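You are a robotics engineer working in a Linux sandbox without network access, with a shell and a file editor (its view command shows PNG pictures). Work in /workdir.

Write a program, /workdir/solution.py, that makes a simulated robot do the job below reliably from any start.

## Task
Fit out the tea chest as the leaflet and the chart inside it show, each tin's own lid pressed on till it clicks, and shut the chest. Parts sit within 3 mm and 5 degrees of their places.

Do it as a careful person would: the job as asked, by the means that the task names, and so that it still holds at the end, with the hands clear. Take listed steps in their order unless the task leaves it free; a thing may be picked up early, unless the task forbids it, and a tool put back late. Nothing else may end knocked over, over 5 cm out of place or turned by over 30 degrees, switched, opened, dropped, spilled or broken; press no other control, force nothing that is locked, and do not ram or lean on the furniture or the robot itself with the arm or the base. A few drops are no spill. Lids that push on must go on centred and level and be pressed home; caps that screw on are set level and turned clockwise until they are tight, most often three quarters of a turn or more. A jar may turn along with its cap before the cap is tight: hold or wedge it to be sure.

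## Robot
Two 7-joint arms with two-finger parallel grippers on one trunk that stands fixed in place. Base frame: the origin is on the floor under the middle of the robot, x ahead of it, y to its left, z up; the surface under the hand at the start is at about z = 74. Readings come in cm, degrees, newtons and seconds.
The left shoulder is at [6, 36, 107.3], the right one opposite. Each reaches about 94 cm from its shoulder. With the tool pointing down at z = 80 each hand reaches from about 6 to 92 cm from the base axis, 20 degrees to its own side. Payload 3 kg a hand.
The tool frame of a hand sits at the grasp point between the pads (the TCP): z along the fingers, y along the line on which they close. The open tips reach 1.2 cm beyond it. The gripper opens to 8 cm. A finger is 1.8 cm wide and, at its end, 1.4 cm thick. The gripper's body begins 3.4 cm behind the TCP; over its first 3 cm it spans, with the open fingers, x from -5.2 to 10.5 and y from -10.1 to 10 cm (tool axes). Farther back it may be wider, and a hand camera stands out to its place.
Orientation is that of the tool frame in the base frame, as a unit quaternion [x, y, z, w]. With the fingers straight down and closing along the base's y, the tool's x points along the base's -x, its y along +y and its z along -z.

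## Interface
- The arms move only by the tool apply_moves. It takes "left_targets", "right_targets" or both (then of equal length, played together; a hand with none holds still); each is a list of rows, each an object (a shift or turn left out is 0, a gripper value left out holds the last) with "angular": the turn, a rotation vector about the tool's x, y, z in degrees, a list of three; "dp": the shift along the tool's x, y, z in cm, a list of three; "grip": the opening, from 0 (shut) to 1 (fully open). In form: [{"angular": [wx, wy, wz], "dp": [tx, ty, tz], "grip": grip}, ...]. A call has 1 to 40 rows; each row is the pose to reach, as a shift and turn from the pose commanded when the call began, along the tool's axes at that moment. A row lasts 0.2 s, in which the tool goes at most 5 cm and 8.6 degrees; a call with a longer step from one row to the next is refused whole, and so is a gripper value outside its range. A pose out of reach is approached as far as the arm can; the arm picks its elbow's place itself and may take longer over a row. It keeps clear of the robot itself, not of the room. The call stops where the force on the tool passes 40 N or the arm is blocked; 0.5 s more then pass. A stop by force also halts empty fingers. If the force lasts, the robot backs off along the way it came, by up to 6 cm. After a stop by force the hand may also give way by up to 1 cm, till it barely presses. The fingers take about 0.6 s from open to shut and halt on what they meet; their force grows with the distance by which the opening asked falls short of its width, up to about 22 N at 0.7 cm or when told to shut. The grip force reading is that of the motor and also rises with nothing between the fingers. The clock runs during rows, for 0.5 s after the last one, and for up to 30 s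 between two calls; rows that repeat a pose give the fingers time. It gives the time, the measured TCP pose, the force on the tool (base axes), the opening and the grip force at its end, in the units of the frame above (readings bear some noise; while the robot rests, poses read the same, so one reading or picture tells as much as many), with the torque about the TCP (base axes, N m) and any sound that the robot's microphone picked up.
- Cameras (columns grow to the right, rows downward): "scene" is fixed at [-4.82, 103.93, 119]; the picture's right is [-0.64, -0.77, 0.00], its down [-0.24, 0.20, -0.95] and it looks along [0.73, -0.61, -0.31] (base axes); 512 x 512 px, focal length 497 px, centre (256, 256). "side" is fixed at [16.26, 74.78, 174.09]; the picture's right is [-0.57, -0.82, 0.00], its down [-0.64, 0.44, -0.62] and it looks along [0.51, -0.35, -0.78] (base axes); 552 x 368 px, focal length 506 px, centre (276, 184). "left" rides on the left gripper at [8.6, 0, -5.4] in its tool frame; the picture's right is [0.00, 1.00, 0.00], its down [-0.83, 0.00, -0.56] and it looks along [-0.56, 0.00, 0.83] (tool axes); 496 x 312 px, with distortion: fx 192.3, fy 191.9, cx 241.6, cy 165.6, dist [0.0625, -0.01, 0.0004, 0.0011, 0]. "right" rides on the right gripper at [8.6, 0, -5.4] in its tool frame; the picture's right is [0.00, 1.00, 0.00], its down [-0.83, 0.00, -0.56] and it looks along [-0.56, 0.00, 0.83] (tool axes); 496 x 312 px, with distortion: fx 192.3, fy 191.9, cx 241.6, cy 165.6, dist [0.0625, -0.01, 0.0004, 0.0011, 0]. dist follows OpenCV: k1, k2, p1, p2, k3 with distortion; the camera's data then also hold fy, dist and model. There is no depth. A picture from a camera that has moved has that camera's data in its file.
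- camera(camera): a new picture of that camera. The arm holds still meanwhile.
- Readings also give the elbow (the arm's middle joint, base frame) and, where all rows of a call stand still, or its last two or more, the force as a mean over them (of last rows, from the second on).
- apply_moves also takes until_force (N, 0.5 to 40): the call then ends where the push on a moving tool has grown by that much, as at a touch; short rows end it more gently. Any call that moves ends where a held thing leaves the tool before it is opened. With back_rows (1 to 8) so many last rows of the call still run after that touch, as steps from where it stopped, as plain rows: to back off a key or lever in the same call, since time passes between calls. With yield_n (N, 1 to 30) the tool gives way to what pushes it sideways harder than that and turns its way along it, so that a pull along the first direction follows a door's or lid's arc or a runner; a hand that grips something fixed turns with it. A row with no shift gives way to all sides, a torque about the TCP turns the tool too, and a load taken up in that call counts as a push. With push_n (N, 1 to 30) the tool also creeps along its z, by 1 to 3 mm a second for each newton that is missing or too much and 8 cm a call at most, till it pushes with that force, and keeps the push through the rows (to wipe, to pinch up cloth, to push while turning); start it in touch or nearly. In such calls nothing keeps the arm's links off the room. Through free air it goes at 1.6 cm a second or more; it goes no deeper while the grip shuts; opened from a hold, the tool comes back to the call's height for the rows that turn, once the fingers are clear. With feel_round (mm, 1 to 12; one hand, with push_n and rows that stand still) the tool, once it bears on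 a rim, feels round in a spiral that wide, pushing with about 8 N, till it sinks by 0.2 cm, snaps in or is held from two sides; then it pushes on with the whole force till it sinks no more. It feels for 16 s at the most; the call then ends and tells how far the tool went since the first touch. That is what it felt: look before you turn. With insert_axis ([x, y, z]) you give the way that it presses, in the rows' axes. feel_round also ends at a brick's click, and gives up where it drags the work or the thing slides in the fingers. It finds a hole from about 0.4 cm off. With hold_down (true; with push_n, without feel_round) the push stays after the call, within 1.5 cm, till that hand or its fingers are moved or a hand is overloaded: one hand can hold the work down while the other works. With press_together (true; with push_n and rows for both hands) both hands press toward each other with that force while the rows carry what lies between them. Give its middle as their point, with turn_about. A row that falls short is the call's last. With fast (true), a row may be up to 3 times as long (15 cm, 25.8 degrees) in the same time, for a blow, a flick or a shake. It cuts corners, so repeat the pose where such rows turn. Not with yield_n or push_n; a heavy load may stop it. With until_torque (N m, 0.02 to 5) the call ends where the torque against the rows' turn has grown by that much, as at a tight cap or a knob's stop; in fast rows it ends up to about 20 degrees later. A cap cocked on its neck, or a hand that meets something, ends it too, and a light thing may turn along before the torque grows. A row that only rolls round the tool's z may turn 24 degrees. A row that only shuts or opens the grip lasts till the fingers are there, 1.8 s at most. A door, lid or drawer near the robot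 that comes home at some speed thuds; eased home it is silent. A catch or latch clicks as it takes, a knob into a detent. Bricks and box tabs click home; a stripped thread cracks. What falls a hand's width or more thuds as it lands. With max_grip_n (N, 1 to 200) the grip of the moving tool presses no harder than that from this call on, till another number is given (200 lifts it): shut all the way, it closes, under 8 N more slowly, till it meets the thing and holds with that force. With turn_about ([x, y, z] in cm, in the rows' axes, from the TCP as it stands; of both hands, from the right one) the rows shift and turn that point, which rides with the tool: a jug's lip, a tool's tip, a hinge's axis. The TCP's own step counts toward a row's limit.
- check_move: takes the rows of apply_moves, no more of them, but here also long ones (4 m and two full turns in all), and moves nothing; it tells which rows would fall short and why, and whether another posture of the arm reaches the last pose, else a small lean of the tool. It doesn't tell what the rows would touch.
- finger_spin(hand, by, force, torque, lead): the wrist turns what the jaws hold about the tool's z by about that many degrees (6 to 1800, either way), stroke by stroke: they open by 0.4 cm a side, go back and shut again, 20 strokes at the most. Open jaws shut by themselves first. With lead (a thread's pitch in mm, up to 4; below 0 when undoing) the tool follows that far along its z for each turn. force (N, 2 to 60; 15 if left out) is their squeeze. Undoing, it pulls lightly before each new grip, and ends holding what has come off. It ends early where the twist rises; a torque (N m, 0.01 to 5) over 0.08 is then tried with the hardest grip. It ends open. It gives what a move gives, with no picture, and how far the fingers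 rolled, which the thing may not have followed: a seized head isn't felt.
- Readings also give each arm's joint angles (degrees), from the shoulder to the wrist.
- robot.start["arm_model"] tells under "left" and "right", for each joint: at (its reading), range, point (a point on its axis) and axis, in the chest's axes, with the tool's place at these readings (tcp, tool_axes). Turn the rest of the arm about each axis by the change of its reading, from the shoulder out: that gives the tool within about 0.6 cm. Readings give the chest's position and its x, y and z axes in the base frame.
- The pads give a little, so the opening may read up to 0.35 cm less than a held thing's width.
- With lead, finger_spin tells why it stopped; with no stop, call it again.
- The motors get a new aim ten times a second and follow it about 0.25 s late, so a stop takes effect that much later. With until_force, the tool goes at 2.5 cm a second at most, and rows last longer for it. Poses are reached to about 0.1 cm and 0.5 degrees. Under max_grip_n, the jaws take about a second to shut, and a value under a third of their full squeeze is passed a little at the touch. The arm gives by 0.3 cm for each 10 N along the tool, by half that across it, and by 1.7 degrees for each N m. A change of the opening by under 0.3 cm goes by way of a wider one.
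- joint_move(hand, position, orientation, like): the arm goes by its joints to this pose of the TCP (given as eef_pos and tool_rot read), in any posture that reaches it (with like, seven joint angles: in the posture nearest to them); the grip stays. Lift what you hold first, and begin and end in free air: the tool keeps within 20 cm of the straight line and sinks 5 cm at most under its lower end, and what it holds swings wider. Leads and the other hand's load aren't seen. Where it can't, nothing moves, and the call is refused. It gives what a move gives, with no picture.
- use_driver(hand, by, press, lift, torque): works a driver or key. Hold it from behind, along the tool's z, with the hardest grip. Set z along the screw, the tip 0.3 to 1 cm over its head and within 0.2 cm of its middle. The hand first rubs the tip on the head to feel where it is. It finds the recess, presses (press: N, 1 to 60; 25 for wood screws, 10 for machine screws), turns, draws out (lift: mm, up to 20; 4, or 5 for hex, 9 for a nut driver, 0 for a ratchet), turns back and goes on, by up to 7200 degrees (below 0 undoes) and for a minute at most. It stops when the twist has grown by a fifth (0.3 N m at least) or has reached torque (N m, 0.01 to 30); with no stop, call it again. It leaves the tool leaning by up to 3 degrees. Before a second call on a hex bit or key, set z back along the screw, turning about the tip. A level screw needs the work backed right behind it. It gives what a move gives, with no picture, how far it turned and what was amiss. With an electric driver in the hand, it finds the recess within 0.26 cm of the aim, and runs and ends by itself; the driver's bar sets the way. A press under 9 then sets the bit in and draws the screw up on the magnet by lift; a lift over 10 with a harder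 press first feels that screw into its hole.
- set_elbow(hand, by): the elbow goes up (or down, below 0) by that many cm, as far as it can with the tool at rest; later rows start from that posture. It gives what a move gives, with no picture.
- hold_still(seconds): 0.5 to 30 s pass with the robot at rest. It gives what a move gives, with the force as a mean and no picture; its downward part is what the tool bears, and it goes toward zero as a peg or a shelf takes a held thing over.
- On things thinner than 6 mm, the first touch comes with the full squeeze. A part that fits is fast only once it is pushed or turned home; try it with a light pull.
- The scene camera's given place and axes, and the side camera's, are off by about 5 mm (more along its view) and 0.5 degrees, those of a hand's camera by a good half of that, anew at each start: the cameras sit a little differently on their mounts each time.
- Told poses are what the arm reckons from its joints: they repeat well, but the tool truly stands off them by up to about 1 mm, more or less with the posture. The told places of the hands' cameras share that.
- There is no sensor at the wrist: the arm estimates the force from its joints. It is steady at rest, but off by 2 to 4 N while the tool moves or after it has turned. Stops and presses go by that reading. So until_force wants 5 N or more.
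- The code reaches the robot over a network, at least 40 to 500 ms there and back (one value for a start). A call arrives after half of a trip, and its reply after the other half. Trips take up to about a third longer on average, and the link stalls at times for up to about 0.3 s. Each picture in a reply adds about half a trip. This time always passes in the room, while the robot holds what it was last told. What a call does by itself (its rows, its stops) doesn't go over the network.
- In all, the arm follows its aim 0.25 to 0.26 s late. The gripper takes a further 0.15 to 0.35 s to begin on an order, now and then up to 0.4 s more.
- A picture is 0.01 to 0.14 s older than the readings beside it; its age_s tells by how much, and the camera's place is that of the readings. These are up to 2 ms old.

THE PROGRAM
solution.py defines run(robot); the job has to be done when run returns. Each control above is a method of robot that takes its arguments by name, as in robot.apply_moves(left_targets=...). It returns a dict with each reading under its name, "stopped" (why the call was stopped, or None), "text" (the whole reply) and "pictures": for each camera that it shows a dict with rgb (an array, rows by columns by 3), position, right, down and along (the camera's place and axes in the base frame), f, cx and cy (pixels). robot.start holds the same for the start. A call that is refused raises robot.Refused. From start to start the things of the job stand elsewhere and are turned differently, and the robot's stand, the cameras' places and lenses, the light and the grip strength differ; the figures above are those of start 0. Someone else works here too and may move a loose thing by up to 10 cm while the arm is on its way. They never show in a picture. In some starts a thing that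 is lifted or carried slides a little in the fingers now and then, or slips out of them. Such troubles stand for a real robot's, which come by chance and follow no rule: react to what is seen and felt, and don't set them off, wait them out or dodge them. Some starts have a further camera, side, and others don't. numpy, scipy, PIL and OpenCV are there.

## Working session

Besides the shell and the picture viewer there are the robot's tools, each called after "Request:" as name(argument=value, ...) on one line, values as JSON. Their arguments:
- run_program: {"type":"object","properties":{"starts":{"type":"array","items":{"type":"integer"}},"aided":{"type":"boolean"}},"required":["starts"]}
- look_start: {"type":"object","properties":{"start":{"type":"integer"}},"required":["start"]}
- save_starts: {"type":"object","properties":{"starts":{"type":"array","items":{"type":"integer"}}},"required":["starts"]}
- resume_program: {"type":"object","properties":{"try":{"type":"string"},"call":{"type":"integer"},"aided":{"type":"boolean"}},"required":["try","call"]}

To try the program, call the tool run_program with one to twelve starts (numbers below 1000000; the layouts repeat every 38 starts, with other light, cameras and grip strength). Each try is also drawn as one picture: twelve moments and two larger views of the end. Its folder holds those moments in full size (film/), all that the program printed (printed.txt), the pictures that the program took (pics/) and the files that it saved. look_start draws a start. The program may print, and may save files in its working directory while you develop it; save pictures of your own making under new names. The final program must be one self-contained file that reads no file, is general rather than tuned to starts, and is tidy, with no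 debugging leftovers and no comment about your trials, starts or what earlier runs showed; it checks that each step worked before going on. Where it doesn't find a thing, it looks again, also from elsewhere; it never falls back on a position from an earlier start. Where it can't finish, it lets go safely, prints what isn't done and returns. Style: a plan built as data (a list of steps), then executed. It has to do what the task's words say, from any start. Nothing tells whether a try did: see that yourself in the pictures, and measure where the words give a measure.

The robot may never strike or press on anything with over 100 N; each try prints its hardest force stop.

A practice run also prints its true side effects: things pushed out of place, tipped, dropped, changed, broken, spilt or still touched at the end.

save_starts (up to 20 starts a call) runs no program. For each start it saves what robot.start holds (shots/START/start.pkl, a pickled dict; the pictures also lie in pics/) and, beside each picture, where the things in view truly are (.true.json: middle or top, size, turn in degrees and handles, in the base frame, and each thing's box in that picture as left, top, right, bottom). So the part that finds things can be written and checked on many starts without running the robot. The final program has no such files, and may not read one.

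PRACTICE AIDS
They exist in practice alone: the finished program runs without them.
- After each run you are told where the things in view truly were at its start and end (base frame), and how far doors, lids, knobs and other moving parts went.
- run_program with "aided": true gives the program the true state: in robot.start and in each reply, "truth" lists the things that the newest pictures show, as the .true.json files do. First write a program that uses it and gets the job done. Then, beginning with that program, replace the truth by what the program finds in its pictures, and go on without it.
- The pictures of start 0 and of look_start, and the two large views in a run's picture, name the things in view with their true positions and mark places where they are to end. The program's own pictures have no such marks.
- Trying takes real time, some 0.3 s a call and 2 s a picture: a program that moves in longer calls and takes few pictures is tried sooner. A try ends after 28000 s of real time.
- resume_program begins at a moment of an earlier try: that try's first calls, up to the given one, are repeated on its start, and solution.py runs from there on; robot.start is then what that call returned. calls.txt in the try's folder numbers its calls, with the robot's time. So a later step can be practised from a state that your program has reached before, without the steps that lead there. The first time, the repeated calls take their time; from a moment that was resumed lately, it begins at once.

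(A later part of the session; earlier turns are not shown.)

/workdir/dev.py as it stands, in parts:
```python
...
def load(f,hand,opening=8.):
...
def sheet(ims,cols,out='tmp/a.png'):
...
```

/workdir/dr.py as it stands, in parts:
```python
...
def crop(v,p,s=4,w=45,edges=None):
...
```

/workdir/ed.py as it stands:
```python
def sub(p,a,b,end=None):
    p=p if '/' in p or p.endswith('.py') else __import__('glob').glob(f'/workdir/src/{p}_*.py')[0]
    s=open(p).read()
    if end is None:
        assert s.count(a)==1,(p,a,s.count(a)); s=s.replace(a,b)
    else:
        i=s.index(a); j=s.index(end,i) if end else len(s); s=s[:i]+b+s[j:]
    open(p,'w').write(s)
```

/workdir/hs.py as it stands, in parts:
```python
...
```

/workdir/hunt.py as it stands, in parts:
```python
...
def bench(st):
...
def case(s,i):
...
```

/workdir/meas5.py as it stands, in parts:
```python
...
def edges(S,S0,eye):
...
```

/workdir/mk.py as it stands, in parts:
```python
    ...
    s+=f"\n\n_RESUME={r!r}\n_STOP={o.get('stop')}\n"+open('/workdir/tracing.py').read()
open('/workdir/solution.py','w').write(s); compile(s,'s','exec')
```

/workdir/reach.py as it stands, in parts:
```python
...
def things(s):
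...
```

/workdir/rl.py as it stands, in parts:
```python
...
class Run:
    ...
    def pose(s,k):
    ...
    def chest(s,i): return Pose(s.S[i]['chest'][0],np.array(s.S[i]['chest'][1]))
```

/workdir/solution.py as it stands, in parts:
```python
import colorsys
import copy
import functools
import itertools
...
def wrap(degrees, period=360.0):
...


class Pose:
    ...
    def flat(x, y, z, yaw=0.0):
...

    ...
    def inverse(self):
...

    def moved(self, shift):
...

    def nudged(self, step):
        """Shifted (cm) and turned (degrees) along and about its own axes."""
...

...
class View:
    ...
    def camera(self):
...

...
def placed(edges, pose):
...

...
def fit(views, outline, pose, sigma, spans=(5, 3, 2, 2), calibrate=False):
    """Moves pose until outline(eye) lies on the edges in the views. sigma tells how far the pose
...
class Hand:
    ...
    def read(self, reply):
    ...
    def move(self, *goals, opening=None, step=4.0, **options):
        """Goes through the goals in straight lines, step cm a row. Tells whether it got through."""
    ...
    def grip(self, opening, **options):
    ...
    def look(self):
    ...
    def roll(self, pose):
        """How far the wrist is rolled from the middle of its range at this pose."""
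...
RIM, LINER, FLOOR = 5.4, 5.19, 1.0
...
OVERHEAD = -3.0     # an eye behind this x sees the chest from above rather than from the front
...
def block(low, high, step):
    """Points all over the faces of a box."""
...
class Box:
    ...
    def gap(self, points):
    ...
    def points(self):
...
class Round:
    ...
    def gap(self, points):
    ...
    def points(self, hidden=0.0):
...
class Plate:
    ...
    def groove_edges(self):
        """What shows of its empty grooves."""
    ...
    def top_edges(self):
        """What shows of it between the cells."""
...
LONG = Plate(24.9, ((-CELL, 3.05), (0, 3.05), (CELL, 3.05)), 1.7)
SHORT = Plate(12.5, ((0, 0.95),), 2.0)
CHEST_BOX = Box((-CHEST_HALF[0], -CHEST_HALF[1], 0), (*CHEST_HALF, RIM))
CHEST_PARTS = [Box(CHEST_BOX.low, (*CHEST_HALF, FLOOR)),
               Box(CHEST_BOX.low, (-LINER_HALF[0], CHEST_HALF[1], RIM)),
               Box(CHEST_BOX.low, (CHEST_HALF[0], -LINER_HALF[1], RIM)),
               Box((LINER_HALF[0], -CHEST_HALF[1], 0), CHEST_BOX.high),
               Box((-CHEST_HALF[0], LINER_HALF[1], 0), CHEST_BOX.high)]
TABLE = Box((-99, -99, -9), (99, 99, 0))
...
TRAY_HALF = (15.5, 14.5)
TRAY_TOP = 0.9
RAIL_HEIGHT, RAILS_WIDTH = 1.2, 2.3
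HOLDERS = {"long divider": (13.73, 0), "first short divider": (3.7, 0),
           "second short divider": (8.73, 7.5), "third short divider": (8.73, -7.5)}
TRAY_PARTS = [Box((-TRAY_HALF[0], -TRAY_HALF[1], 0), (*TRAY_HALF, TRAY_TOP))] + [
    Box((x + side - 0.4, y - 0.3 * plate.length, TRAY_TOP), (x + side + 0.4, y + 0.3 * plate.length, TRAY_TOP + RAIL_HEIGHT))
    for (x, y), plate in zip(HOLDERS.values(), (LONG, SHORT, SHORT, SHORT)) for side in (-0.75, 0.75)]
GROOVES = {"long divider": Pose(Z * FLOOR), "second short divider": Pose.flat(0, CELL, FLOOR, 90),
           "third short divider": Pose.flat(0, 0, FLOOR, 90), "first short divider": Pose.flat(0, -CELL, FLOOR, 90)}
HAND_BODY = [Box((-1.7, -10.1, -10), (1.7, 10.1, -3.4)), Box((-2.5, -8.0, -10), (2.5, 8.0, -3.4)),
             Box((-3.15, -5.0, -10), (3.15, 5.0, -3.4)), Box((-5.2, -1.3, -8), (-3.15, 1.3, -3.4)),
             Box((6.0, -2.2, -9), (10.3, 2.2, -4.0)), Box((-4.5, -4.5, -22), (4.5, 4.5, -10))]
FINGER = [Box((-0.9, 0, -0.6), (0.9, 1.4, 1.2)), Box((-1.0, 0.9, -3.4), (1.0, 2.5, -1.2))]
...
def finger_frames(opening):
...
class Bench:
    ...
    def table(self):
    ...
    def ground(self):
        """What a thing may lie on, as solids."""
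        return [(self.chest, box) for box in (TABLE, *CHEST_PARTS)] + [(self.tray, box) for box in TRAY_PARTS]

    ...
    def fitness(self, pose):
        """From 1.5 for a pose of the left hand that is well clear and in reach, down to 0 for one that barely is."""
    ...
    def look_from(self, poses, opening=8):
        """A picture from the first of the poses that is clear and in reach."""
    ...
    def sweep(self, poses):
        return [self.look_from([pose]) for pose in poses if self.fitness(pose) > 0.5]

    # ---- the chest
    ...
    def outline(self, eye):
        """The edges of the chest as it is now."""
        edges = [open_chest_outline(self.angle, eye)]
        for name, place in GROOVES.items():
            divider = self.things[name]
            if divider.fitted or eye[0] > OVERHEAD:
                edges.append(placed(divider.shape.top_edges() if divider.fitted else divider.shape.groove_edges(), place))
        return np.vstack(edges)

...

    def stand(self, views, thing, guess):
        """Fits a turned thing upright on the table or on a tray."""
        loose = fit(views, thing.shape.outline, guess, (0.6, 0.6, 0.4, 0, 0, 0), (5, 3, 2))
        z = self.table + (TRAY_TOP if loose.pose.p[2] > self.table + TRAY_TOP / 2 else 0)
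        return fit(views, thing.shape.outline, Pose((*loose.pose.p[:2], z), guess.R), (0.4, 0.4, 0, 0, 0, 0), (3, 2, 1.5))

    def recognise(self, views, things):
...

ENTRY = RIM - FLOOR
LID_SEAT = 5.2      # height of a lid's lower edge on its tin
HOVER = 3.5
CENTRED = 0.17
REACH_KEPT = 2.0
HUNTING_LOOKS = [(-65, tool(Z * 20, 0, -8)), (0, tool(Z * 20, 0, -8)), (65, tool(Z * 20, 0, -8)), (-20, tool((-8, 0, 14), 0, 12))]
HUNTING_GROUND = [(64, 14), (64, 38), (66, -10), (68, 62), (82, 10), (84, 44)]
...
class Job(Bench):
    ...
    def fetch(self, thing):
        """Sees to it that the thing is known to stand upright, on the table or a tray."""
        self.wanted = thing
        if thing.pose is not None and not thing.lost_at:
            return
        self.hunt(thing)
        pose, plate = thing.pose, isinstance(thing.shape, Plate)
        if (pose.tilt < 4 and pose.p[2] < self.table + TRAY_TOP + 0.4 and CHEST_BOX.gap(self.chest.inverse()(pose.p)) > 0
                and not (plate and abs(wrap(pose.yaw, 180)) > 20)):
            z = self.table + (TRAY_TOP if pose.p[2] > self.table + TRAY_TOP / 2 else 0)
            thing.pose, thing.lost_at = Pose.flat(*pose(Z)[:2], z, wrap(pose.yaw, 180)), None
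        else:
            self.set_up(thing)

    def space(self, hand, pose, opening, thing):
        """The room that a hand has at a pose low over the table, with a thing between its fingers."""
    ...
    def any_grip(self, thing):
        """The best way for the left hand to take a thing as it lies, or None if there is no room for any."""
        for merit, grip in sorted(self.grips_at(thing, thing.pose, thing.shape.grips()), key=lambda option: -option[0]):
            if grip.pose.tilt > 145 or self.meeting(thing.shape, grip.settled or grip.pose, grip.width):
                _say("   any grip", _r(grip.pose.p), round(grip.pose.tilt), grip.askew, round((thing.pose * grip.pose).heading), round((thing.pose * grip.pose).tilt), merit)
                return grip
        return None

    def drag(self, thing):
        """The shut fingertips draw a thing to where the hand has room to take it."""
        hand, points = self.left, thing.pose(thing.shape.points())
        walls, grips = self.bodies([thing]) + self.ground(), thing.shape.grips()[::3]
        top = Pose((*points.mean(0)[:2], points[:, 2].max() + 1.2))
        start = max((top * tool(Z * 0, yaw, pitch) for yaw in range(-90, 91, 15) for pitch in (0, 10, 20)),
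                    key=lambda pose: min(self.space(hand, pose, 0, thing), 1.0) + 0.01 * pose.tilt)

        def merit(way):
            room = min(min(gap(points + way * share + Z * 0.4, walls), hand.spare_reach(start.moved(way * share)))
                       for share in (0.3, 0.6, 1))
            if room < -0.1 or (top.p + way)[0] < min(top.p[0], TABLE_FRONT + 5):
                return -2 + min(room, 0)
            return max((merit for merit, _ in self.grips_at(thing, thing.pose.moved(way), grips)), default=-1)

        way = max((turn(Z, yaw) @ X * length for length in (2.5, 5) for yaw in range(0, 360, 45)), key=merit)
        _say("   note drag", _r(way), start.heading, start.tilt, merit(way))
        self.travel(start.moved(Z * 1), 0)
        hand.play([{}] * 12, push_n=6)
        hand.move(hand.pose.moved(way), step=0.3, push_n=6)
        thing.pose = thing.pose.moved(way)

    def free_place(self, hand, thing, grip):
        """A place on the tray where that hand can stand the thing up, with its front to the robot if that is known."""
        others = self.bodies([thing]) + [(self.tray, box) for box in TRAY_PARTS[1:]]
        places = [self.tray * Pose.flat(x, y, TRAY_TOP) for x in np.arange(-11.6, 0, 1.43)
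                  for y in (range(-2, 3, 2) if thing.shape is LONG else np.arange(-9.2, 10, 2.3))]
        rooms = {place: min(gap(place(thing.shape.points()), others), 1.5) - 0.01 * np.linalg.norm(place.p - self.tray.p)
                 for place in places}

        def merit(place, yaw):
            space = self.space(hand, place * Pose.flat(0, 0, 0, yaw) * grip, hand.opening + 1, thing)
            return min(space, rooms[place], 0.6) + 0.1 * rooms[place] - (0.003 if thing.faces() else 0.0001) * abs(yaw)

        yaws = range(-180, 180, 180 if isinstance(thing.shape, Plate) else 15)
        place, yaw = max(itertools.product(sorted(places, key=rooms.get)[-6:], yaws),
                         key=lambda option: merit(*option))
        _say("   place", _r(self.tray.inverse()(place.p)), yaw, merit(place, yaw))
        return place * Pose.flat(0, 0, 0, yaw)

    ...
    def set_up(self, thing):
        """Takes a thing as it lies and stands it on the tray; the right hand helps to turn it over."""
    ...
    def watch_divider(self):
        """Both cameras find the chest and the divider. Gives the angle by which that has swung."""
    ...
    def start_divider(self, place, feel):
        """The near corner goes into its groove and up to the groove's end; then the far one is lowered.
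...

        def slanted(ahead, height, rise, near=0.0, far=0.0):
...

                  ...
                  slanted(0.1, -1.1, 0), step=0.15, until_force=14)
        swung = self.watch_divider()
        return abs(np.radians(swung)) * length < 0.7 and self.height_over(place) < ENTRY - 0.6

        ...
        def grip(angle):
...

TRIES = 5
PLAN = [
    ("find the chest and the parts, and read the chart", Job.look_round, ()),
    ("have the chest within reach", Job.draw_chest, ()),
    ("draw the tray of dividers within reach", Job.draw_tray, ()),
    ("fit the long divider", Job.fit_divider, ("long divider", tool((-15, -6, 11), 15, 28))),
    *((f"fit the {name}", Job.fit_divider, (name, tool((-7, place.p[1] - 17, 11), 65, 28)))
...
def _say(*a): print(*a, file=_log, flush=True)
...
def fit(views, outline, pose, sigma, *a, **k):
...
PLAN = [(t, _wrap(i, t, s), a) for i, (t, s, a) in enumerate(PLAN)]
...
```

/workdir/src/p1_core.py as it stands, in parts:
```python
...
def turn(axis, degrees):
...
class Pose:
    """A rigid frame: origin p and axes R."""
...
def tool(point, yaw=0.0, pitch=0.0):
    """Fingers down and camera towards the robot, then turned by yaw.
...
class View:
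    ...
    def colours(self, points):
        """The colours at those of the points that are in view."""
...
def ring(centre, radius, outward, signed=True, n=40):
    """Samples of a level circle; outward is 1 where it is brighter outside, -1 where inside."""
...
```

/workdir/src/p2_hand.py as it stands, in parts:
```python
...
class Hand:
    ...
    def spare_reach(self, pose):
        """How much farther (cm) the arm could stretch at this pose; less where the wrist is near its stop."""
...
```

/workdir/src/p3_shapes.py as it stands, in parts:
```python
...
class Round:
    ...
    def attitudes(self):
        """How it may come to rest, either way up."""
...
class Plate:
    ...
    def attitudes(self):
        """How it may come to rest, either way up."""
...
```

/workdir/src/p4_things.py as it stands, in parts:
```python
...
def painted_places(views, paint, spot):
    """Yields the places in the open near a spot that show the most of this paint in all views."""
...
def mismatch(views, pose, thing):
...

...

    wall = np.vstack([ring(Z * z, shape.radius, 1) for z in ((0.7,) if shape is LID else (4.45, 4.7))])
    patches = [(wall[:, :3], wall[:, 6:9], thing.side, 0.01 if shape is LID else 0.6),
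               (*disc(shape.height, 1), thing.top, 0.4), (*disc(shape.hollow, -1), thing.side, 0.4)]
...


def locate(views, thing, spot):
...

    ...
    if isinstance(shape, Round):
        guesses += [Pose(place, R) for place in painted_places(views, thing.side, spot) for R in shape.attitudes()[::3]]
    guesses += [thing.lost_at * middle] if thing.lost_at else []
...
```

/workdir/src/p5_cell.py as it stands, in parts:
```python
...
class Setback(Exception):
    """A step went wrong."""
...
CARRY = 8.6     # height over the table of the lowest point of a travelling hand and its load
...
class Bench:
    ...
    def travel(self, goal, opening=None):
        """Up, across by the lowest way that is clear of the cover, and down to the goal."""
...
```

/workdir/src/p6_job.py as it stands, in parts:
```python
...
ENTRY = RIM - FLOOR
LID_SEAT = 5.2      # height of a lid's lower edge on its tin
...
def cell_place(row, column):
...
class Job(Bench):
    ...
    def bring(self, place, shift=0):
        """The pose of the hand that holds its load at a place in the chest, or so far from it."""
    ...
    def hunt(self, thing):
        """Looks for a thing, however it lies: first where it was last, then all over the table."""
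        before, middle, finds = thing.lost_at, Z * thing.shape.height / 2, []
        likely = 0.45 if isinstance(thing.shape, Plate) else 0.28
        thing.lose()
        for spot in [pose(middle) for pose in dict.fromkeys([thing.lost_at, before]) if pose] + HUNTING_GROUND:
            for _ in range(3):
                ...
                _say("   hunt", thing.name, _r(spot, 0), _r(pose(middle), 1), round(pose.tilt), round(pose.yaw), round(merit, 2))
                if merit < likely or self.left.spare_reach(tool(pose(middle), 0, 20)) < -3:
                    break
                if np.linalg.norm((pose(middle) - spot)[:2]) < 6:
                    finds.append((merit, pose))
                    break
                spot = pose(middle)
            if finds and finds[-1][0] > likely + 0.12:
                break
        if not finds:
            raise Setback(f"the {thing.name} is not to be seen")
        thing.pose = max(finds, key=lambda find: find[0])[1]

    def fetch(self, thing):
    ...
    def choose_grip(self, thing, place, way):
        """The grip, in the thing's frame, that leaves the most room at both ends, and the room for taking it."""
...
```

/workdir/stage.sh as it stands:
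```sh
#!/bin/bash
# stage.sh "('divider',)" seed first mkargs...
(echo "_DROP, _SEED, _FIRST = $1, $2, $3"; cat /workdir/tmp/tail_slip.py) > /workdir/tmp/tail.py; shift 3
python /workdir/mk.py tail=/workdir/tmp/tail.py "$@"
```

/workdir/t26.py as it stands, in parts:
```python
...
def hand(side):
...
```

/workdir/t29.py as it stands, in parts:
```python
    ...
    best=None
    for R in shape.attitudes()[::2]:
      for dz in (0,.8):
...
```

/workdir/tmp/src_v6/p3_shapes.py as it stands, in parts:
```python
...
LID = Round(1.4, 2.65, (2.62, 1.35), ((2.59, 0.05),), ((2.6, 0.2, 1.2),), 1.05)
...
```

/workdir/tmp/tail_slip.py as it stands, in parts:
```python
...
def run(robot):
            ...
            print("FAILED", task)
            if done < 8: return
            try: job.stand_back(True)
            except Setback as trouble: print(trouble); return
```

```bash
cd /workdir; cat > t30.py <<'E'
from hunt import *
d,b,th,V,spot=case('025_start13',3); ims=[crop(v,(72.1,48.2,78),3,50) for v in V[:4]]
P=Pose((72.15,48.15,81.1),turn(Y,180))
for v in V:
    print(np.median(v.colours(P(ring(Z*0,1.2,1)[:,:3])),0), end=' ')
d,b,th,V,spot=case('029_start9',64); print(spot,[p.round(1) for p in painted_places(V,th.side,spot)])
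for v in V: print(np.median(v.colours(Pose((71.2,18.9,81.3))(ring(Z*0,.8,1)[:,:3])),0), end=' ')
sheet(ims,4)
E
python t30.py 2>&1 | grep -v -i warn
```

```text
[ 64.05913  100.84909   58.716667] [48.247498 91.53662  44.15774 ] [ 52.469887 108.06114   49.229954] [ 58.025414 111.69353   53.855343] [74.72948561 27.11010143 74.01      ] [array([71.7, 19.4, 81.5]), array([72.4, 17.4, 79. ]), array([70.7, 21.4, 83.5])]
[135.84813   99.821724  20.248335] [121.8257    88.1608    11.442636] [188.26385  140.1348    18.106434] [179.39325 134.82251  19.88093] 
```

View /workdir/tmp/a.png

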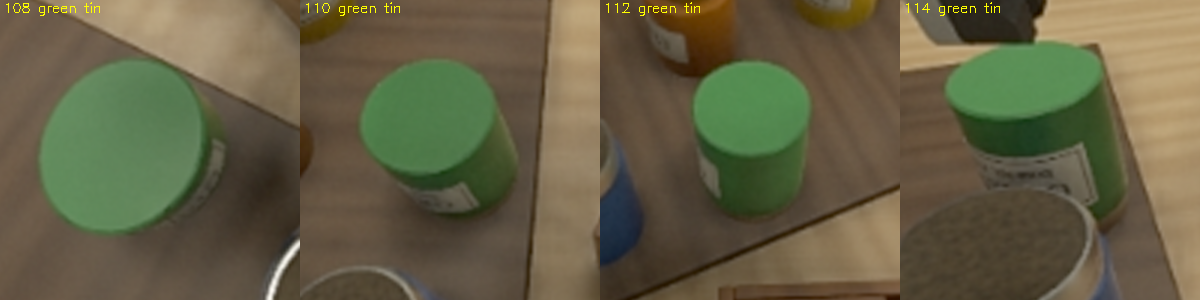

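```bash
cd /workdir; python - <<'E'
from ed import sub
sub('p4','''    wall = np.vstack([ring(Z * z, shape.radius, 1) for z in ((0.7,) if shape is LID else (4.45, 4.7))])
''','''    band = (0.7,) if shape is LID else (4.45, 4.7) if pose.tilt < 120 else (0.35, 0.6)
    wall = np.vstack([ring(Z * z, shape.radius, 1) for z in band])
''')
sub('p4','shape.attitudes()[::3]','shape.attitudes()[::2]')
sub('p6','''                if merit < likely or self.left.spare_reach(tool(pose(middle), 0, 20)) < -3:
                    break
                if np.linalg.norm((pose(middle) - spot)[:2]) < 6:
                    finds.append((merit, pose))
                    break
                spot = pose(middle)
            if finds and finds[-1][0] > likely + 0.12:
                break
        if not finds:
            raise Setback(f"the {thing.name} is not to be seen")
        thing.pose = max(finds, key=lambda find: find[0])[1]
''','''                if merit < likely - 0.06 or self.left.spare_reach(tool(pose(middle), 0, 20)) < -3:
                    break
                if np.linalg.norm((pose(middle) - spot)[:2]) < 6:
                    best = max(best, (merit, pose), key=lambda find: find[0])
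                    break
                spot = pose(middle)
            if best[0] > likely + 0.12:
                break
        thing.pose = best[1]
        if thing.pose is None:
            raise Setback(f"the {thing.name} is not to be seen")
''')
sub('p6','''        before, middle, finds = thing.lost_at, Z * thing.shape.height / 2, []
        likely = 0.45 if isinstance(thing.shape, Plate) else 0.28
''','''        likely = 0.45 if isinstance(thing.shape, Plate) else 0.28
        before, middle, best = thing.lost_at, Z * thing.shape.height / 2, (likely, None)
''')
sub('tmp/tail_slip.py','''            if done < 8: return
''','''            return
''')
E
time OMP_NUM_THREADS=1 timeout 500 python hunt.py "[('029_start9',64),('025_start13',3)]" | cut -c1-120; python - <<'E'
import pickle
for r in ('023_start13','023_start6','023_start9'):
    S=pickle.load(open(f'/workdir/runs/{r}/states.pkl','rb')); print(r,{k:S[k]['call'] for k in (8,12,16,19)})
E
./stage.sh "('lid',)" 2 1 resume=023_start6:16
```

```text
029_start9 64 yellow lid t22 m0.22 c0.13 [81.9 24.8 83.7] tilt 88
025_start13 3 green tin t25 m0.49 c0.12 [72.2 48.1 78.1] tilt 179 true [([72.1, 48.2, 78.0], 180)]
023_start13 {8: 133, 12: 215, 16: 296, 19: 355}
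023_start6 {8: 135, 12: 212, 16: 294, 19: 352}
023_start9 {8: 138, 12: 219, 16: 303, 19: 372}
resume at call 294
real	0m26.942s
user	0m47.335s
sys	0m0.151s
```

Request:
resume_program(try="023_start6", call=294)

```text
start 6: the program ran to its end; ended at 1262 s after 365 calls; force stops 0; side effects: none; picture: runs/030_start6/film.png
truly, at the start (base frame, cm): tea chest middle [69.8, 28.7, 76.7], turned -79.0 degrees; long divider middle [87.5, -4.5, 76.9], turned -90.0 degrees; short divider middle [82.5, 3.0, 76.9], turned -90.0 degrees; short divider middle [82.5, -12.0, 76.9], turned -90.0 degrees; short divider middle [77.5, -4.5, 76.9], turned -90.0 degrees; green tea tin middle [73.0, 49.4, 78.0], turned -104.0 degrees; red tea tin middle [64.0, 66.6, 78.0], turned -90.0 degrees; yellow tea tin middle [82.0, 58.0, 78.0], turned -76.0 degrees; blue tea tin middle [64.0, 49.4, 78.0], turned -104.0 degrees; white tea tin middle [73.0, 66.6, 78.0], turned -90.0 degrees; purple tea tin middle [64.0, 58.0, 78.0], turned -76.0 degrees; tea infuser middle [82.0, 66.6, 78.2], turned 180.0 degrees; small honey jar middle [73.0, 58.0, 78.1], turned -90.0 degrees; green tin lid middle [70.8, -4.5, 75.6], turned 180.0 degrees; red tin lid middle [62.2, -13.7, 75.6], turned 180.0 degrees; yellow tin lid middle [62.2, 4.7, 75.6], turned 180.0 degrees
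truly, at the end (base frame, cm): tea chest middle [69.8, 28.8, 76.7], turned -78.0 degrees; long divider middle [69.9, 28.7, 77.0], turned -78.0 degrees; short divider middle [68.7, 34.9, 77.0], turned 12.0 degrees; short divider middle [69.9, 28.7, 77.0], turned 12.0 degrees; short divider middle [71.1, 22.7, 77.0], turned 12.0 degrees; green tea tin middle [71.0, 38.6, 78.1], turned -79.0 degrees; red tea tin middle [72.3, 32.5, 78.1], turned -79.0 degrees; yellow tea tin middle [73.6, 26.3, 78.1], turned -79.0 degrees; blue tea tin middle [65.0, 37.2, 78.1], turned -77.0 degrees; white tea tin middle [66.2, 31.3, 78.1], turned -79.0 degrees; purple tea tin middle [67.5, 25.2, 78.1], turned -77.0 degrees; tea infuser middle [74.8, 20.3, 78.3], turned 162.0 degrees; small honey jar middle [68.8, 19.0, 78.2], turned -78.0 degrees; green tin lid middle [71.0, 38.6, 80.9], turned -69.0 degrees; red tin lid middle [72.3, 32.5, 80.9], turned 96.0 degrees; yellow tin lid middle [73.6, 26.3, 80.9], turned 61.0 degrees
```

```bash
cd /workdir; python hs.py 030 | cut -c1-420; tail -3 runs/030_start6/log.txt; cat runs/030_start6/printed.txt | head
```

```text
#### runs/030_start6

## step 16 after call | note staged drop green lid 17 | !!! setback the green lid has left the hand | hunt green lid [68,36,74] [69,29.6,81.8] 1 0 0.57 | any grip [0,0,1.65] 180 0 -60 179 0.56 | place [-3.02,-0,0.9] 0 0.74
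## step 17 after call | note staged drop red lid 8 | !!! setback the red lid has left the hand | hunt red lid [65,6,74] [64.1,-1.9,76.4] 18 74 0.69 | hunt red lid [64,-2,74] [64.1,-1.9,76.4] 19 166 0.75 | any grip [0,0,1.65] 165 0 62 175 0.60 | place [-3.02,0,0.9] 0 0.74
## step 18 after call | note staged drop yellow lid 12 | !!! setback the yellow lid has left the hand | hunt yellow lid [71,26,74] [69.9,23.4,81.9] 2 75 0.67 | any grip [0,0,1.65] 180 0 -75 178 0.57 | place [-1.59,0,0.9] 0 0.74
## step 19 after call | note staged drop blue lid 8 | !!! setback the blue lid has left the hand | hunt blue lid [68,-1,74] [68.6,-0.6,75.5] 3 30 0.63
## step 20 after call | note staged drop white lid 4 | !!! setback the white lid has left the hand | hunt white lid [62,-2,74] [62.3,-1.8,75.5] 2 30 0.74
## step 21 after call | note staged drop purple lid 13 | !!! setback the purple lid has left the hand | hunt purple lid [65,23,74] [67.2,20.1,81.2] 37 105 0.59 | any grip [0,0,1.65] 150 0 -65 164 0.55 | place [-1.59,0,0.9] 0 0.69
659 l look look_from<sweep<find_cover
   cover 0.27973135034443003 0.8445945945945946
    cpu 1.0
```

```bash
cd /workdir; cp -r src tmp/src_v7; grep -n "_say" src/*.py | cut -c1-90; awk 'length>120 && !/_say/ {print FILENAME":"FNR": "$0}' src/*.py; python -m pyflakes --version; python -m pycodestyle --version
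```

```text
src/p5_cell.py:84:        if min(max(rooms), room([goal])) < 0.5: _say("   note tight", _r
src/p6_job.py:162:        _say("   in hand", _r(change.p), _r(change.spin(), 1), round(fou
src/p6_job.py:195:                _say("   hunt", thing.name, _r(spot, 0), _r(pose(middle)
src/p6_job.py:244:                _say("   any grip", _r(grip.pose.p), round(grip.pose.til
src/p6_job.py:264:        _say("   note drag", _r(way), start.heading, start.tilt, merit(w
src/p6_job.py:285:        _say("   place", _r(self.tray.inverse()(place.p)), yaw, merit(pl
src/p6_job.py:314:        _say("   meeting", _r(grip.pose.p), grip.pose.tilt, [(round(p.he
src/p6_job.py:427:            _say("   note missed")
src/p6_job.py:459:            _say("   label", yaw)
src/p6_job.py:474:        _say("   held label", turned, likeness)
src/p6_job.py:507:        _say("   grip", grip.heading, 180 - grip.tilt, taking(grip), put
src/p6_job.py:548:            _say("   off", thing.name, _r(off))
src/p6_job.py:618:        _say("   cover", self.angle, best.support)
src/p3_shapes.py:183:         """Across its width from any side: at its top from over that, otherwise at its foot, or near it with the tips."""
src/p3_shapes.py:315:     Box((x + side - 0.4, y - 0.3 * plate.length, TRAY_TOP), (x + side + 0.4, y + 0.3 * plate.length, TRAY_TOP + RAIL_HEIGHT))
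src/p3_shapes.py:324: BODY_POINTS = np.vstack([block(box.low, box.high, step) for box, step in zip(HAND_BODY, (1.2, 1.5, 1.5, 1.5, 1.2, 2.3))])
src/p3_shapes.py:337:     return [(pose, box) for box in HAND_BODY] + [(pose * frame, box) for frame in finger_frames(opening) for box in FINGER]
src/p5_cell.py:182:                 edges.append(placed(divider.shape.top_edges() if divider.fitted else divider.shape.groove_edges(), place))
src/p5_cell.py:213:         return fit(views, thing.shape.outline, Pose((*loose.pose.p[:2], z), guess.R), (0.4, 0.4, 0, 0, 0, 0), (3, 2, 1.5))
src/p6_job.py:8: HUNTING_LOOKS = [(-65, tool(Z * 20, 0, -8)), (0, tool(Z * 20, 0, -8)), (65, tool(Z * 20, 0, -8)), (-20, tool((-8, 0, 14), 0, 12))]
src/p6_job.py:178:             poses = [Pose.flat(*(spot + k * nearer), heading) * look.nudged((0, 0, 0, 0, -k, 0)) for k in range(0, 19, 3)]
src/p6_job.py:215:         if (pose.tilt < 4 and pose.p[2] < self.table + TRAY_TOP + 0.4 and CHEST_BOX.gap(self.chest.inverse()(pose.p)) > 0
src/p6_job.py:233:             space = min(self.space(self.left, goal.nudged((0, 0, z, 0, 0, 0)), grip.width + 1.4, thing) for z in (0, -3))
src/p6_job.py:275:         rooms = {place: min(gap(place(thing.shape.points()), others), 1.5) - 0.01 * np.linalg.norm(place.p - self.tray.p)
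src/p6_job.py:318:         if not right.move(tool(before.p - Y * 12, take.heading - right.roll(take) / 2), before, opening=grip.width + 2.4):
src/p6_job.py:355:             hand.move(Pose(hand.pose.p, (place * grip).R), (place * grip).moved(Z * 12), (place * grip).moved(Z * 3), step=2.5)
src/p6_job.py:408:         hand.move(slanted(-0.15, -0.2, 1.1), slanted(-0.15, -0.3, 1.1, near=feel), slanted(-0.15, -0.4, 1.1, near=-feel),
src/p6_job.py:409:                   slanted(-0.15, -0.5, 1.1), slanted(0.2, -0.55, 1.1), slanted(0.2, -0.6, 1.1), slanted(0.2, -0.65, 0.45),
python3.13: No module named pyflakes
python3.13: No module named pycodestyle
```

```bash
cd /workdir; python - <<'E'
from ed import sub
sub('p1','import copy\n','''"""Fits out the tea chest: dividers, then tins, honey jar and infuser by the chart, then the lids, and shuts it.

The left hand does the work. It finds each thing by fitting the thing's outline to the pictures of its camera.
The right hand draws the parts tray into reach, lends its camera, and helps to turn over what has fallen.
PLAN, at the end, lists the steps. A step that goes wrong is tried again after a fresh look at the table.
Lengths are in cm and angles in degrees.
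"""
import copy
''')
sub('p3','''at its top from over that, otherwise at its foot, or near it with the tips."""''','''at its top from over that, otherwise at or near its foot."""''')
sub('p3','''TRAY_PARTS = [Box(''','''TRAY_BOARD = Box((-TRAY_HALF[0], -TRAY_HALF[1], 0), (*TRAY_HALF, TRAY_TOP))
RAILS = [Box((x + side - 0.4, y - 0.3 * plate.length, TRAY_TOP),
             (x + side + 0.4, y + 0.3 * plate.length, TRAY_TOP + RAIL_HEIGHT))
         for (x, y), plate in zip(HOLDERS.values(), (LONG, SHORT, SHORT, SHORT)) for side in (-0.75, 0.75)]
''','GROOVES = {')
sub('p5','for box in TRAY_PARTS]','for box in (TRAY_BOARD, *RAILS)]')
sub('p5','''        return [(self.chest, box) for box in (TABLE, *CHEST_PARTS)] + [(self.tray, box) for box in (TRAY_BOARD, *RAILS)]''',
'''        return ([(self.chest, box) for box in (TABLE, *CHEST_PARTS)]
                + [(self.tray, box) for box in (TRAY_BOARD, *RAILS)])''')
sub('p6','TRAY_PARTS[1:]','RAILS')
sub('p3','''BODY_POINTS = np.vstack([block(box.low, box.high, step) for box, step in zip(HAND_BODY, (1.2, 1.5, 1.5, 1.5, 1.2, 2.3))])''',
'''BODY_POINTS = np.vstack([block(box.low, box.high, step)
                         for box, step in zip(HAND_BODY, (1.2, 1.5, 1.5, 1.5, 1.2, 2.3))])''')
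sub('p3','''    return [(pose, box) for box in HAND_BODY] + [(pose * frame, box) for frame in finger_frames(opening) for box in FINGER]''',
'''    fingers = [(pose * frame, box) for frame in finger_frames(opening) for box in FINGER]
    return [(pose, box) for box in HAND_BODY] + fingers''')
sub('p5','''            if divider.fitted or eye[0] > OVERHEAD:
                edges.append(placed(divider.shape.top_edges() if divider.fitted else divider.shape.groove_edges(), place))
''','''            if divider.fitted:
                edges.append(placed(divider.shape.top_edges(), place))
            elif eye[0] > OVERHEAD:
                edges.append(placed(divider.shape.groove_edges(), place))
''')
sub('p5','''        z = self.table + (TRAY_TOP if loose.pose.p[2] > self.table + TRAY_TOP / 2 else 0)
        return fit(views, thing.shape.outline, Pose((*loose.pose.p[:2], z), guess.R), (0.4, 0.4, 0, 0, 0, 0), (3, 2, 1.5))
''','''        standing = Pose((*loose.pose.p[:2], self.surface(loose.pose)), guess.R)
        return fit(views, thing.shape.outline, standing, (0.4, 0.4, 0, 0, 0, 0), (3, 2, 1.5))
''')
sub('p5','''    def stand(self, views, thing, guess):''','''    def surface(self, pose):
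        """The height of the table or of the trays, whichever is nearer to this pose."""
        return self.table + (TRAY_TOP if pose.p[2] > self.table + TRAY_TOP / 2 else 0)

    def stand(self, views, thing, guess):''')
sub('p5','''        return [self.look_from([pose]) for pose in poses if self.fitness(pose) > 0.5]
''','''        views = [self.look_from([pose]) for pose in poses if self.fitness(pose) > 0.5]
        if not views:
            raise Setback("the left hand has no room to look from")
        return views
''')
sub('p6','''HUNTING_LOOKS = [(-65, tool(Z * 20, 0, -8)), (0, tool(Z * 20, 0, -8)), (65, tool(Z * 20, 0, -8)), (-20, tool((-8, 0, 14), 0, 12))]''',
'''HUNTING_LOOKS = [*((heading, tool(Z * 20, 0, -8)) for heading in (-65, 0, 65)), (-20, tool((-8, 0, 14), 0, 12))]''')
sub('p6','''            poses = [Pose.flat(*(spot + k * nearer), heading) * look.nudged((0, 0, 0, 0, -k, 0)) for k in range(0, 19, 3)]''',
'''            poses = [Pose.flat(*(spot + k * nearer), heading) * look.nudged((0, 0, 0, 0, -k, 0))
                     for k in range(0, 19, 3)]''')
sub('p6','''        pose, plate = thing.pose, isinstance(thing.shape, Plate)''','''        pose = thing.pose
        outside = pose.p[2] < self.table + TRAY_TOP + 0.4 and CHEST_BOX.gap(self.chest.inverse()(pose.p)) > 0
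        crosswise = isinstance(thing.shape, Plate) and abs(wrap(pose.yaw, 180)) > 20
        if pose.tilt < 4 and outside and not crosswise:
            thing.pose, thing.lost_at = Pose.flat(*pose(Z)[:2], self.surface(pose), wrap(pose.yaw, 180)), None
''','        else:\n            self.set_up(thing)')
sub('p6','''            space = min(self.space(self.left, goal.nudged((0, 0, z, 0, 0, 0)), grip.width + 1.4, thing) for z in (0, -3))''',
'''            space = min(self.space(self.left, goal * Pose(Z * z), grip.width + 1.4, thing) for z in (0, -3))''')
sub('p6','''        rooms = {place: min(gap(place(thing.shape.points()), others), 1.5) - 0.01 * np.linalg.norm(place.p - self.tray.p)
                 for place in places}''','''        rooms = {place: min(gap(place(thing.shape.points()), others), 1.5)
                 - 0.01 * np.linalg.norm(place.p - self.tray.p) for place in places}''')
sub('p6','''        if not right.move(tool(before.p - Y * 12, take.heading - right.roll(take) / 2), before, opening=grip.width + 2.4):
''','''        aside = tool(before.p - Y * 12, take.heading - right.roll(take) / 2)
        if not right.move(aside, before, opening=grip.width + 2.4):
''')
sub('p6','''            hand.move(Pose(hand.pose.p, (place * grip).R), (place * grip).moved(Z * 12), (place * grip).moved(Z * 3), step=2.5)
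''','''            over = (place * grip).moved(Z * 3)
            if not hand.move(Pose(hand.pose.p, over.R), over.moved(Z * 9), over, step=2.5):
                place = None
''') if 0 else None
sub('p6','''            hand.move(Pose(hand.pose.p, (place * grip).R), (place * grip).moved(Z * 12), (place * grip).moved(Z * 3), step=2.5)
''','''            over = (place * grip).moved(Z * 3)
            hand.move(Pose(hand.pose.p, over.R), over.moved(Z * 9), over, step=2.5)
''')
sub('p6','''        hand.move(slanted(-0.15, -0.2, 1.1),''','''        way = [(-0.15, -0.2, 1.1), (-0.15, -0.3, 1.1, feel), (-0.15, -0.4, 1.1, -feel), (-0.15, -0.5, 1.1),
               (0.2, -0.55, 1.1), (0.2, -0.6, 1.1), (0.2, -0.65, 0.45), (0.2, -0.65, 0.3, 0, feel),
               (0.2, -0.65, 0.15, 0, -feel), (0.2, -0.7, 0), (0.1, -1.1, 0)]
        hand.move(*itertools.starmap(slanted, way), step=0.15, until_force=14)
''','        swung = self.watch_divider()')
sub('p6','''        for merit, grip in sorted(''','''        for _, grip in sorted(''')
sub('p6''',''', round((thing.pose * grip.pose).tilt), merit)''',''', round((thing.pose * grip.pose).tilt), _)''')
sub('p6','REACH_KEPT = 2.0\n','REACH_KEPT = 2.0    # the reach that the arm keeps in hand at the knob\n')
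sub('p6','ENTRY = RIM - FLOOR\n','ENTRY = RIM - FLOOR\n')
sub('p6','HOVER = 3.5\nCENTRED = 0.17\n','HOVER = 3.5         # height of the last look over a grip\nCENTRED = 0.17      # a thing this near the middle of its cell is left alone\n')
sub('p9','TRIES = 5','# ------------------------------------------------------------------- the plan\n\nTRIES = 6')
sub('mk.py',"open('/workdir/solution.py','w')","if 'final' in o: s=''.join(l for l in s.splitlines(True) if '_say(' not in l)\nopen('/workdir/solution.py','w')")
E
python mk.py final; awk 'length>120' solution.py; grep -c "" solution.py; python - <<'E'
import ast,re,collections
s=open('/workdir/solution.py').read(); t=ast.parse(s)
names=collections.Counter(re.findall(r'[A-Za-z_]\w*',s))
print('once:',[n.name for n in ast.walk(t) if isinstance(n,(ast.FunctionDef,ast.ClassDef)) and names[n.name]<2],[n.id for n in ast.walk(t) if isinstance(n,ast.Name) and isinstance(n.ctx,ast.Store) and names[n.id]<2],[n.attr for n in ast.walk(t) if isinstance(n,ast.Attribute) and isinstance(n.ctx,ast.Store) and names[n.attr]<2])
exec(compile(s,'s','exec'),{'__name__':'__main__'})
E
./stage.sh "('tin','jar','infuser')" 1 1 resume=023_start13:8 stop=12
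```

```text
1899
once: ['run', '__call__', '__mul__'] [] []
resume at call 133
```

Request:
resume_program(try="023_start13", call=133)

```text
start 13: the program ran to its end; ended at 2205 s after 449 calls; force stops 0; side effects: none; picture: runs/031_start13/film.png
truly, at the start (base frame, cm): tea chest middle [69.2, 27.2, 76.7], turned -113.0 degrees; long divider middle [87.5, -4.5, 76.9], turned -90.0 degrees; short divider middle [82.5, 3.0, 76.9], turned -90.0 degrees; short divider middle [82.5, -12.0, 76.9], turned -90.0 degrees; short divider middle [77.5, -4.5, 76.9], turned -90.0 degrees; green tea tin middle [73.0, 49.4, 78.0], turned -104.0 degrees; red tea tin middle [64.0, 66.6, 78.0], turned -90.0 degrees; yellow tea tin middle [82.0, 58.0, 78.0], turned -76.0 degrees; blue tea tin middle [64.0, 49.4, 78.0], turned -104.0 degrees; white tea tin middle [73.0, 66.6, 78.0], turned -90.0 degrees; purple tea tin middle [64.0, 58.0, 78.0], turned -76.0 degrees; tea infuser middle [82.0, 66.6, 78.2], turned 180.0 degrees; small honey jar middle [73.0, 58.0, 78.1], turned -90.0 degrees; green tin lid middle [70.8, -4.5, 75.6], turned 180.0 degrees; red tin lid middle [62.2, -13.7, 75.6], turned 180.0 degrees; yellow tin lid middle [62.2, 4.7, 75.6], turned 180.0 degrees
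truly, at the end (base frame, cm): tea chest middle [69.2, 27.3, 76.7], turned -113.0 degrees; long divider middle [69.2, 27.2, 77.0], turned -113.0 degrees; short divider middle [71.6, 32.9, 77.0], turned -23.0 degrees; short divider middle [69.1, 27.2, 77.0], turned -23.0 degrees; short divider middle [66.8, 21.5, 77.0], turned -23.0 degrees; green tea tin middle [100.6, 34.5, 76.5], turned 162.0 degrees; red tea tin middle [64.0, 66.6, 78.0], turned -90.0 degrees; yellow tea tin middle [82.0, 58.0, 78.0], turned -76.0 degrees; blue tea tin middle [64.0, 49.4, 78.0], turned -104.0 degrees; white tea tin middle [73.0, 66.6, 78.0], turned -90.0 degrees; purple tea tin middle [64.0, 58.0, 78.0], turned -76.0 degrees; tea infuser middle [82.0, 66.6, 78.2], turned -180.0 degrees; small honey jar middle [73.0, 58.0, 78.1], turned -90.0 degrees; green tin lid middle [71.0, -4.6, 75.6], turned -180.0 degrees; red tin lid middle [62.5, -13.8, 75.6], turned -180.0 degrees; yellow tin lid middle [62.3, 4.6, 75.6], turned -179.0 degrees
fill cell 1 of the back row: the green tin is not to be seen.
fill cell 1 of the back row: the green tin is not to be seen.
fill cell 1 of the back row: the green tin is not to be seen.
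fill cell 1 of the back row: the green tin is not to be seen.
fill cell 1 of the back row: the green tin is not to be seen.
FAILED fill cell 1 of the back row
```

```bash
cd /workdir; for r in 023_start9 023_start13 023_start6; do grep -E "travel<look_from<insert|travel<look_from<press_on|travel<fit_divider" runs/$r/log.txt | grep -oE " n[0-9]+" | paste -s | tr -d '\t'; done; grep -A3 "staged drop" runs/031_start13/log.txt | cut -c1-150 | head -4; cat > t33.py <<'E'
from hunt import *
import dev
dev._say=lambda *a: None; dev._r=lambda *a: 0
from t26 import hand
dev._say=lambda *a: None
for run in ('023_start9','023_start13','023_start6'):
    S=pickle.load(open(f'runs/{run}/states.pkl','rb')); out=[]
    for step in range(8,22):
        st=S[step]; b=bench(st); b.__class__=Job; b.left=hand('left'); b.chart={k:b.things[v] for k,v in st['chart'].items()}
        a=PLAN[step][2][0]
        if step<16: th,place,way=b.chart[a],cell_place(*a),[(-3,0,CARRY-FLOOR),Z*(ENTRY+.6),Z*2,Z*0]
        else:
            th=b.things[a+' lid']; place=cell_place(*next(c for c,t in b.chart.items() if t.name==a+' tin')).moved(Z*LID_SEAT); way=[(-2.5,0,6),Z*1.6,Z*0]
        grip,_=b.choose_grip(th,place,way); b.left.pose=(th.pose*grip).moved(Z*2); b.left.opening=2*th.shape.radius; b.load=th; b.in_hand=grip.inverse()
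        def go(*route,**k):
            L=sum(np.linalg.norm(q.p-p.p) for p,q in zip((b.left.pose,*route),route)); out.append(f"{max((p*b.in_hand).p[2] for p in route)-74:.0f}/{L:.0f}")
        b.go=go; b.travel(b.bring(place,way[0]))
    print(run,*out)
E
python t33.py
```

```text
 n13 n16 n16 n16 n6 n20 n19 n22 n6 n20 n19 n20 n13 n14 n9 n15 n10 n15 n15 n12 n11 n8 n11 n11
 n17 n17 n20 n18 n6 n14 n15 n23 n5 n19 n12 n20 n17 n17 n10 n17 n12 n11
 n13 n16 n16 n16 n14 n19 n19 n22 n6 n20 n19 n21 n13 n14 n8 n15 n11 n11
   note staged drop green tin 7
144 l travel<look_from<insert n9  p[73.0, 35.8, 88.6] c[0.12, 9.28, 14.59] h-43 F[-0.7, -0.2, 0.2] w5.62   
145 l travel<look_from<insert n1  p[73.0, 35.8, 88.6] c[0.12, 9.28, 14.59] h-43 F[-0.8, -0.7, 0.4] w0.0   
!!! setback the green tin has left the hand
023_start9 9/17 23/70 23/67 23/81 9/19 23/70 23/68 23/73 12/49 12/53 12/31 12/57 12/42 12/27
023_start13 9/19 23/71 9/47 23/84 9/17 23/69 9/39 23/73 12/61 12/59 12/27 12/64 12/43 12/38
023_start6 23/46 23/69 23/68 23/82 9/19 23/71 23/67 23/74 12/48 12/52 12/29 12/57 12/41 12/27
```

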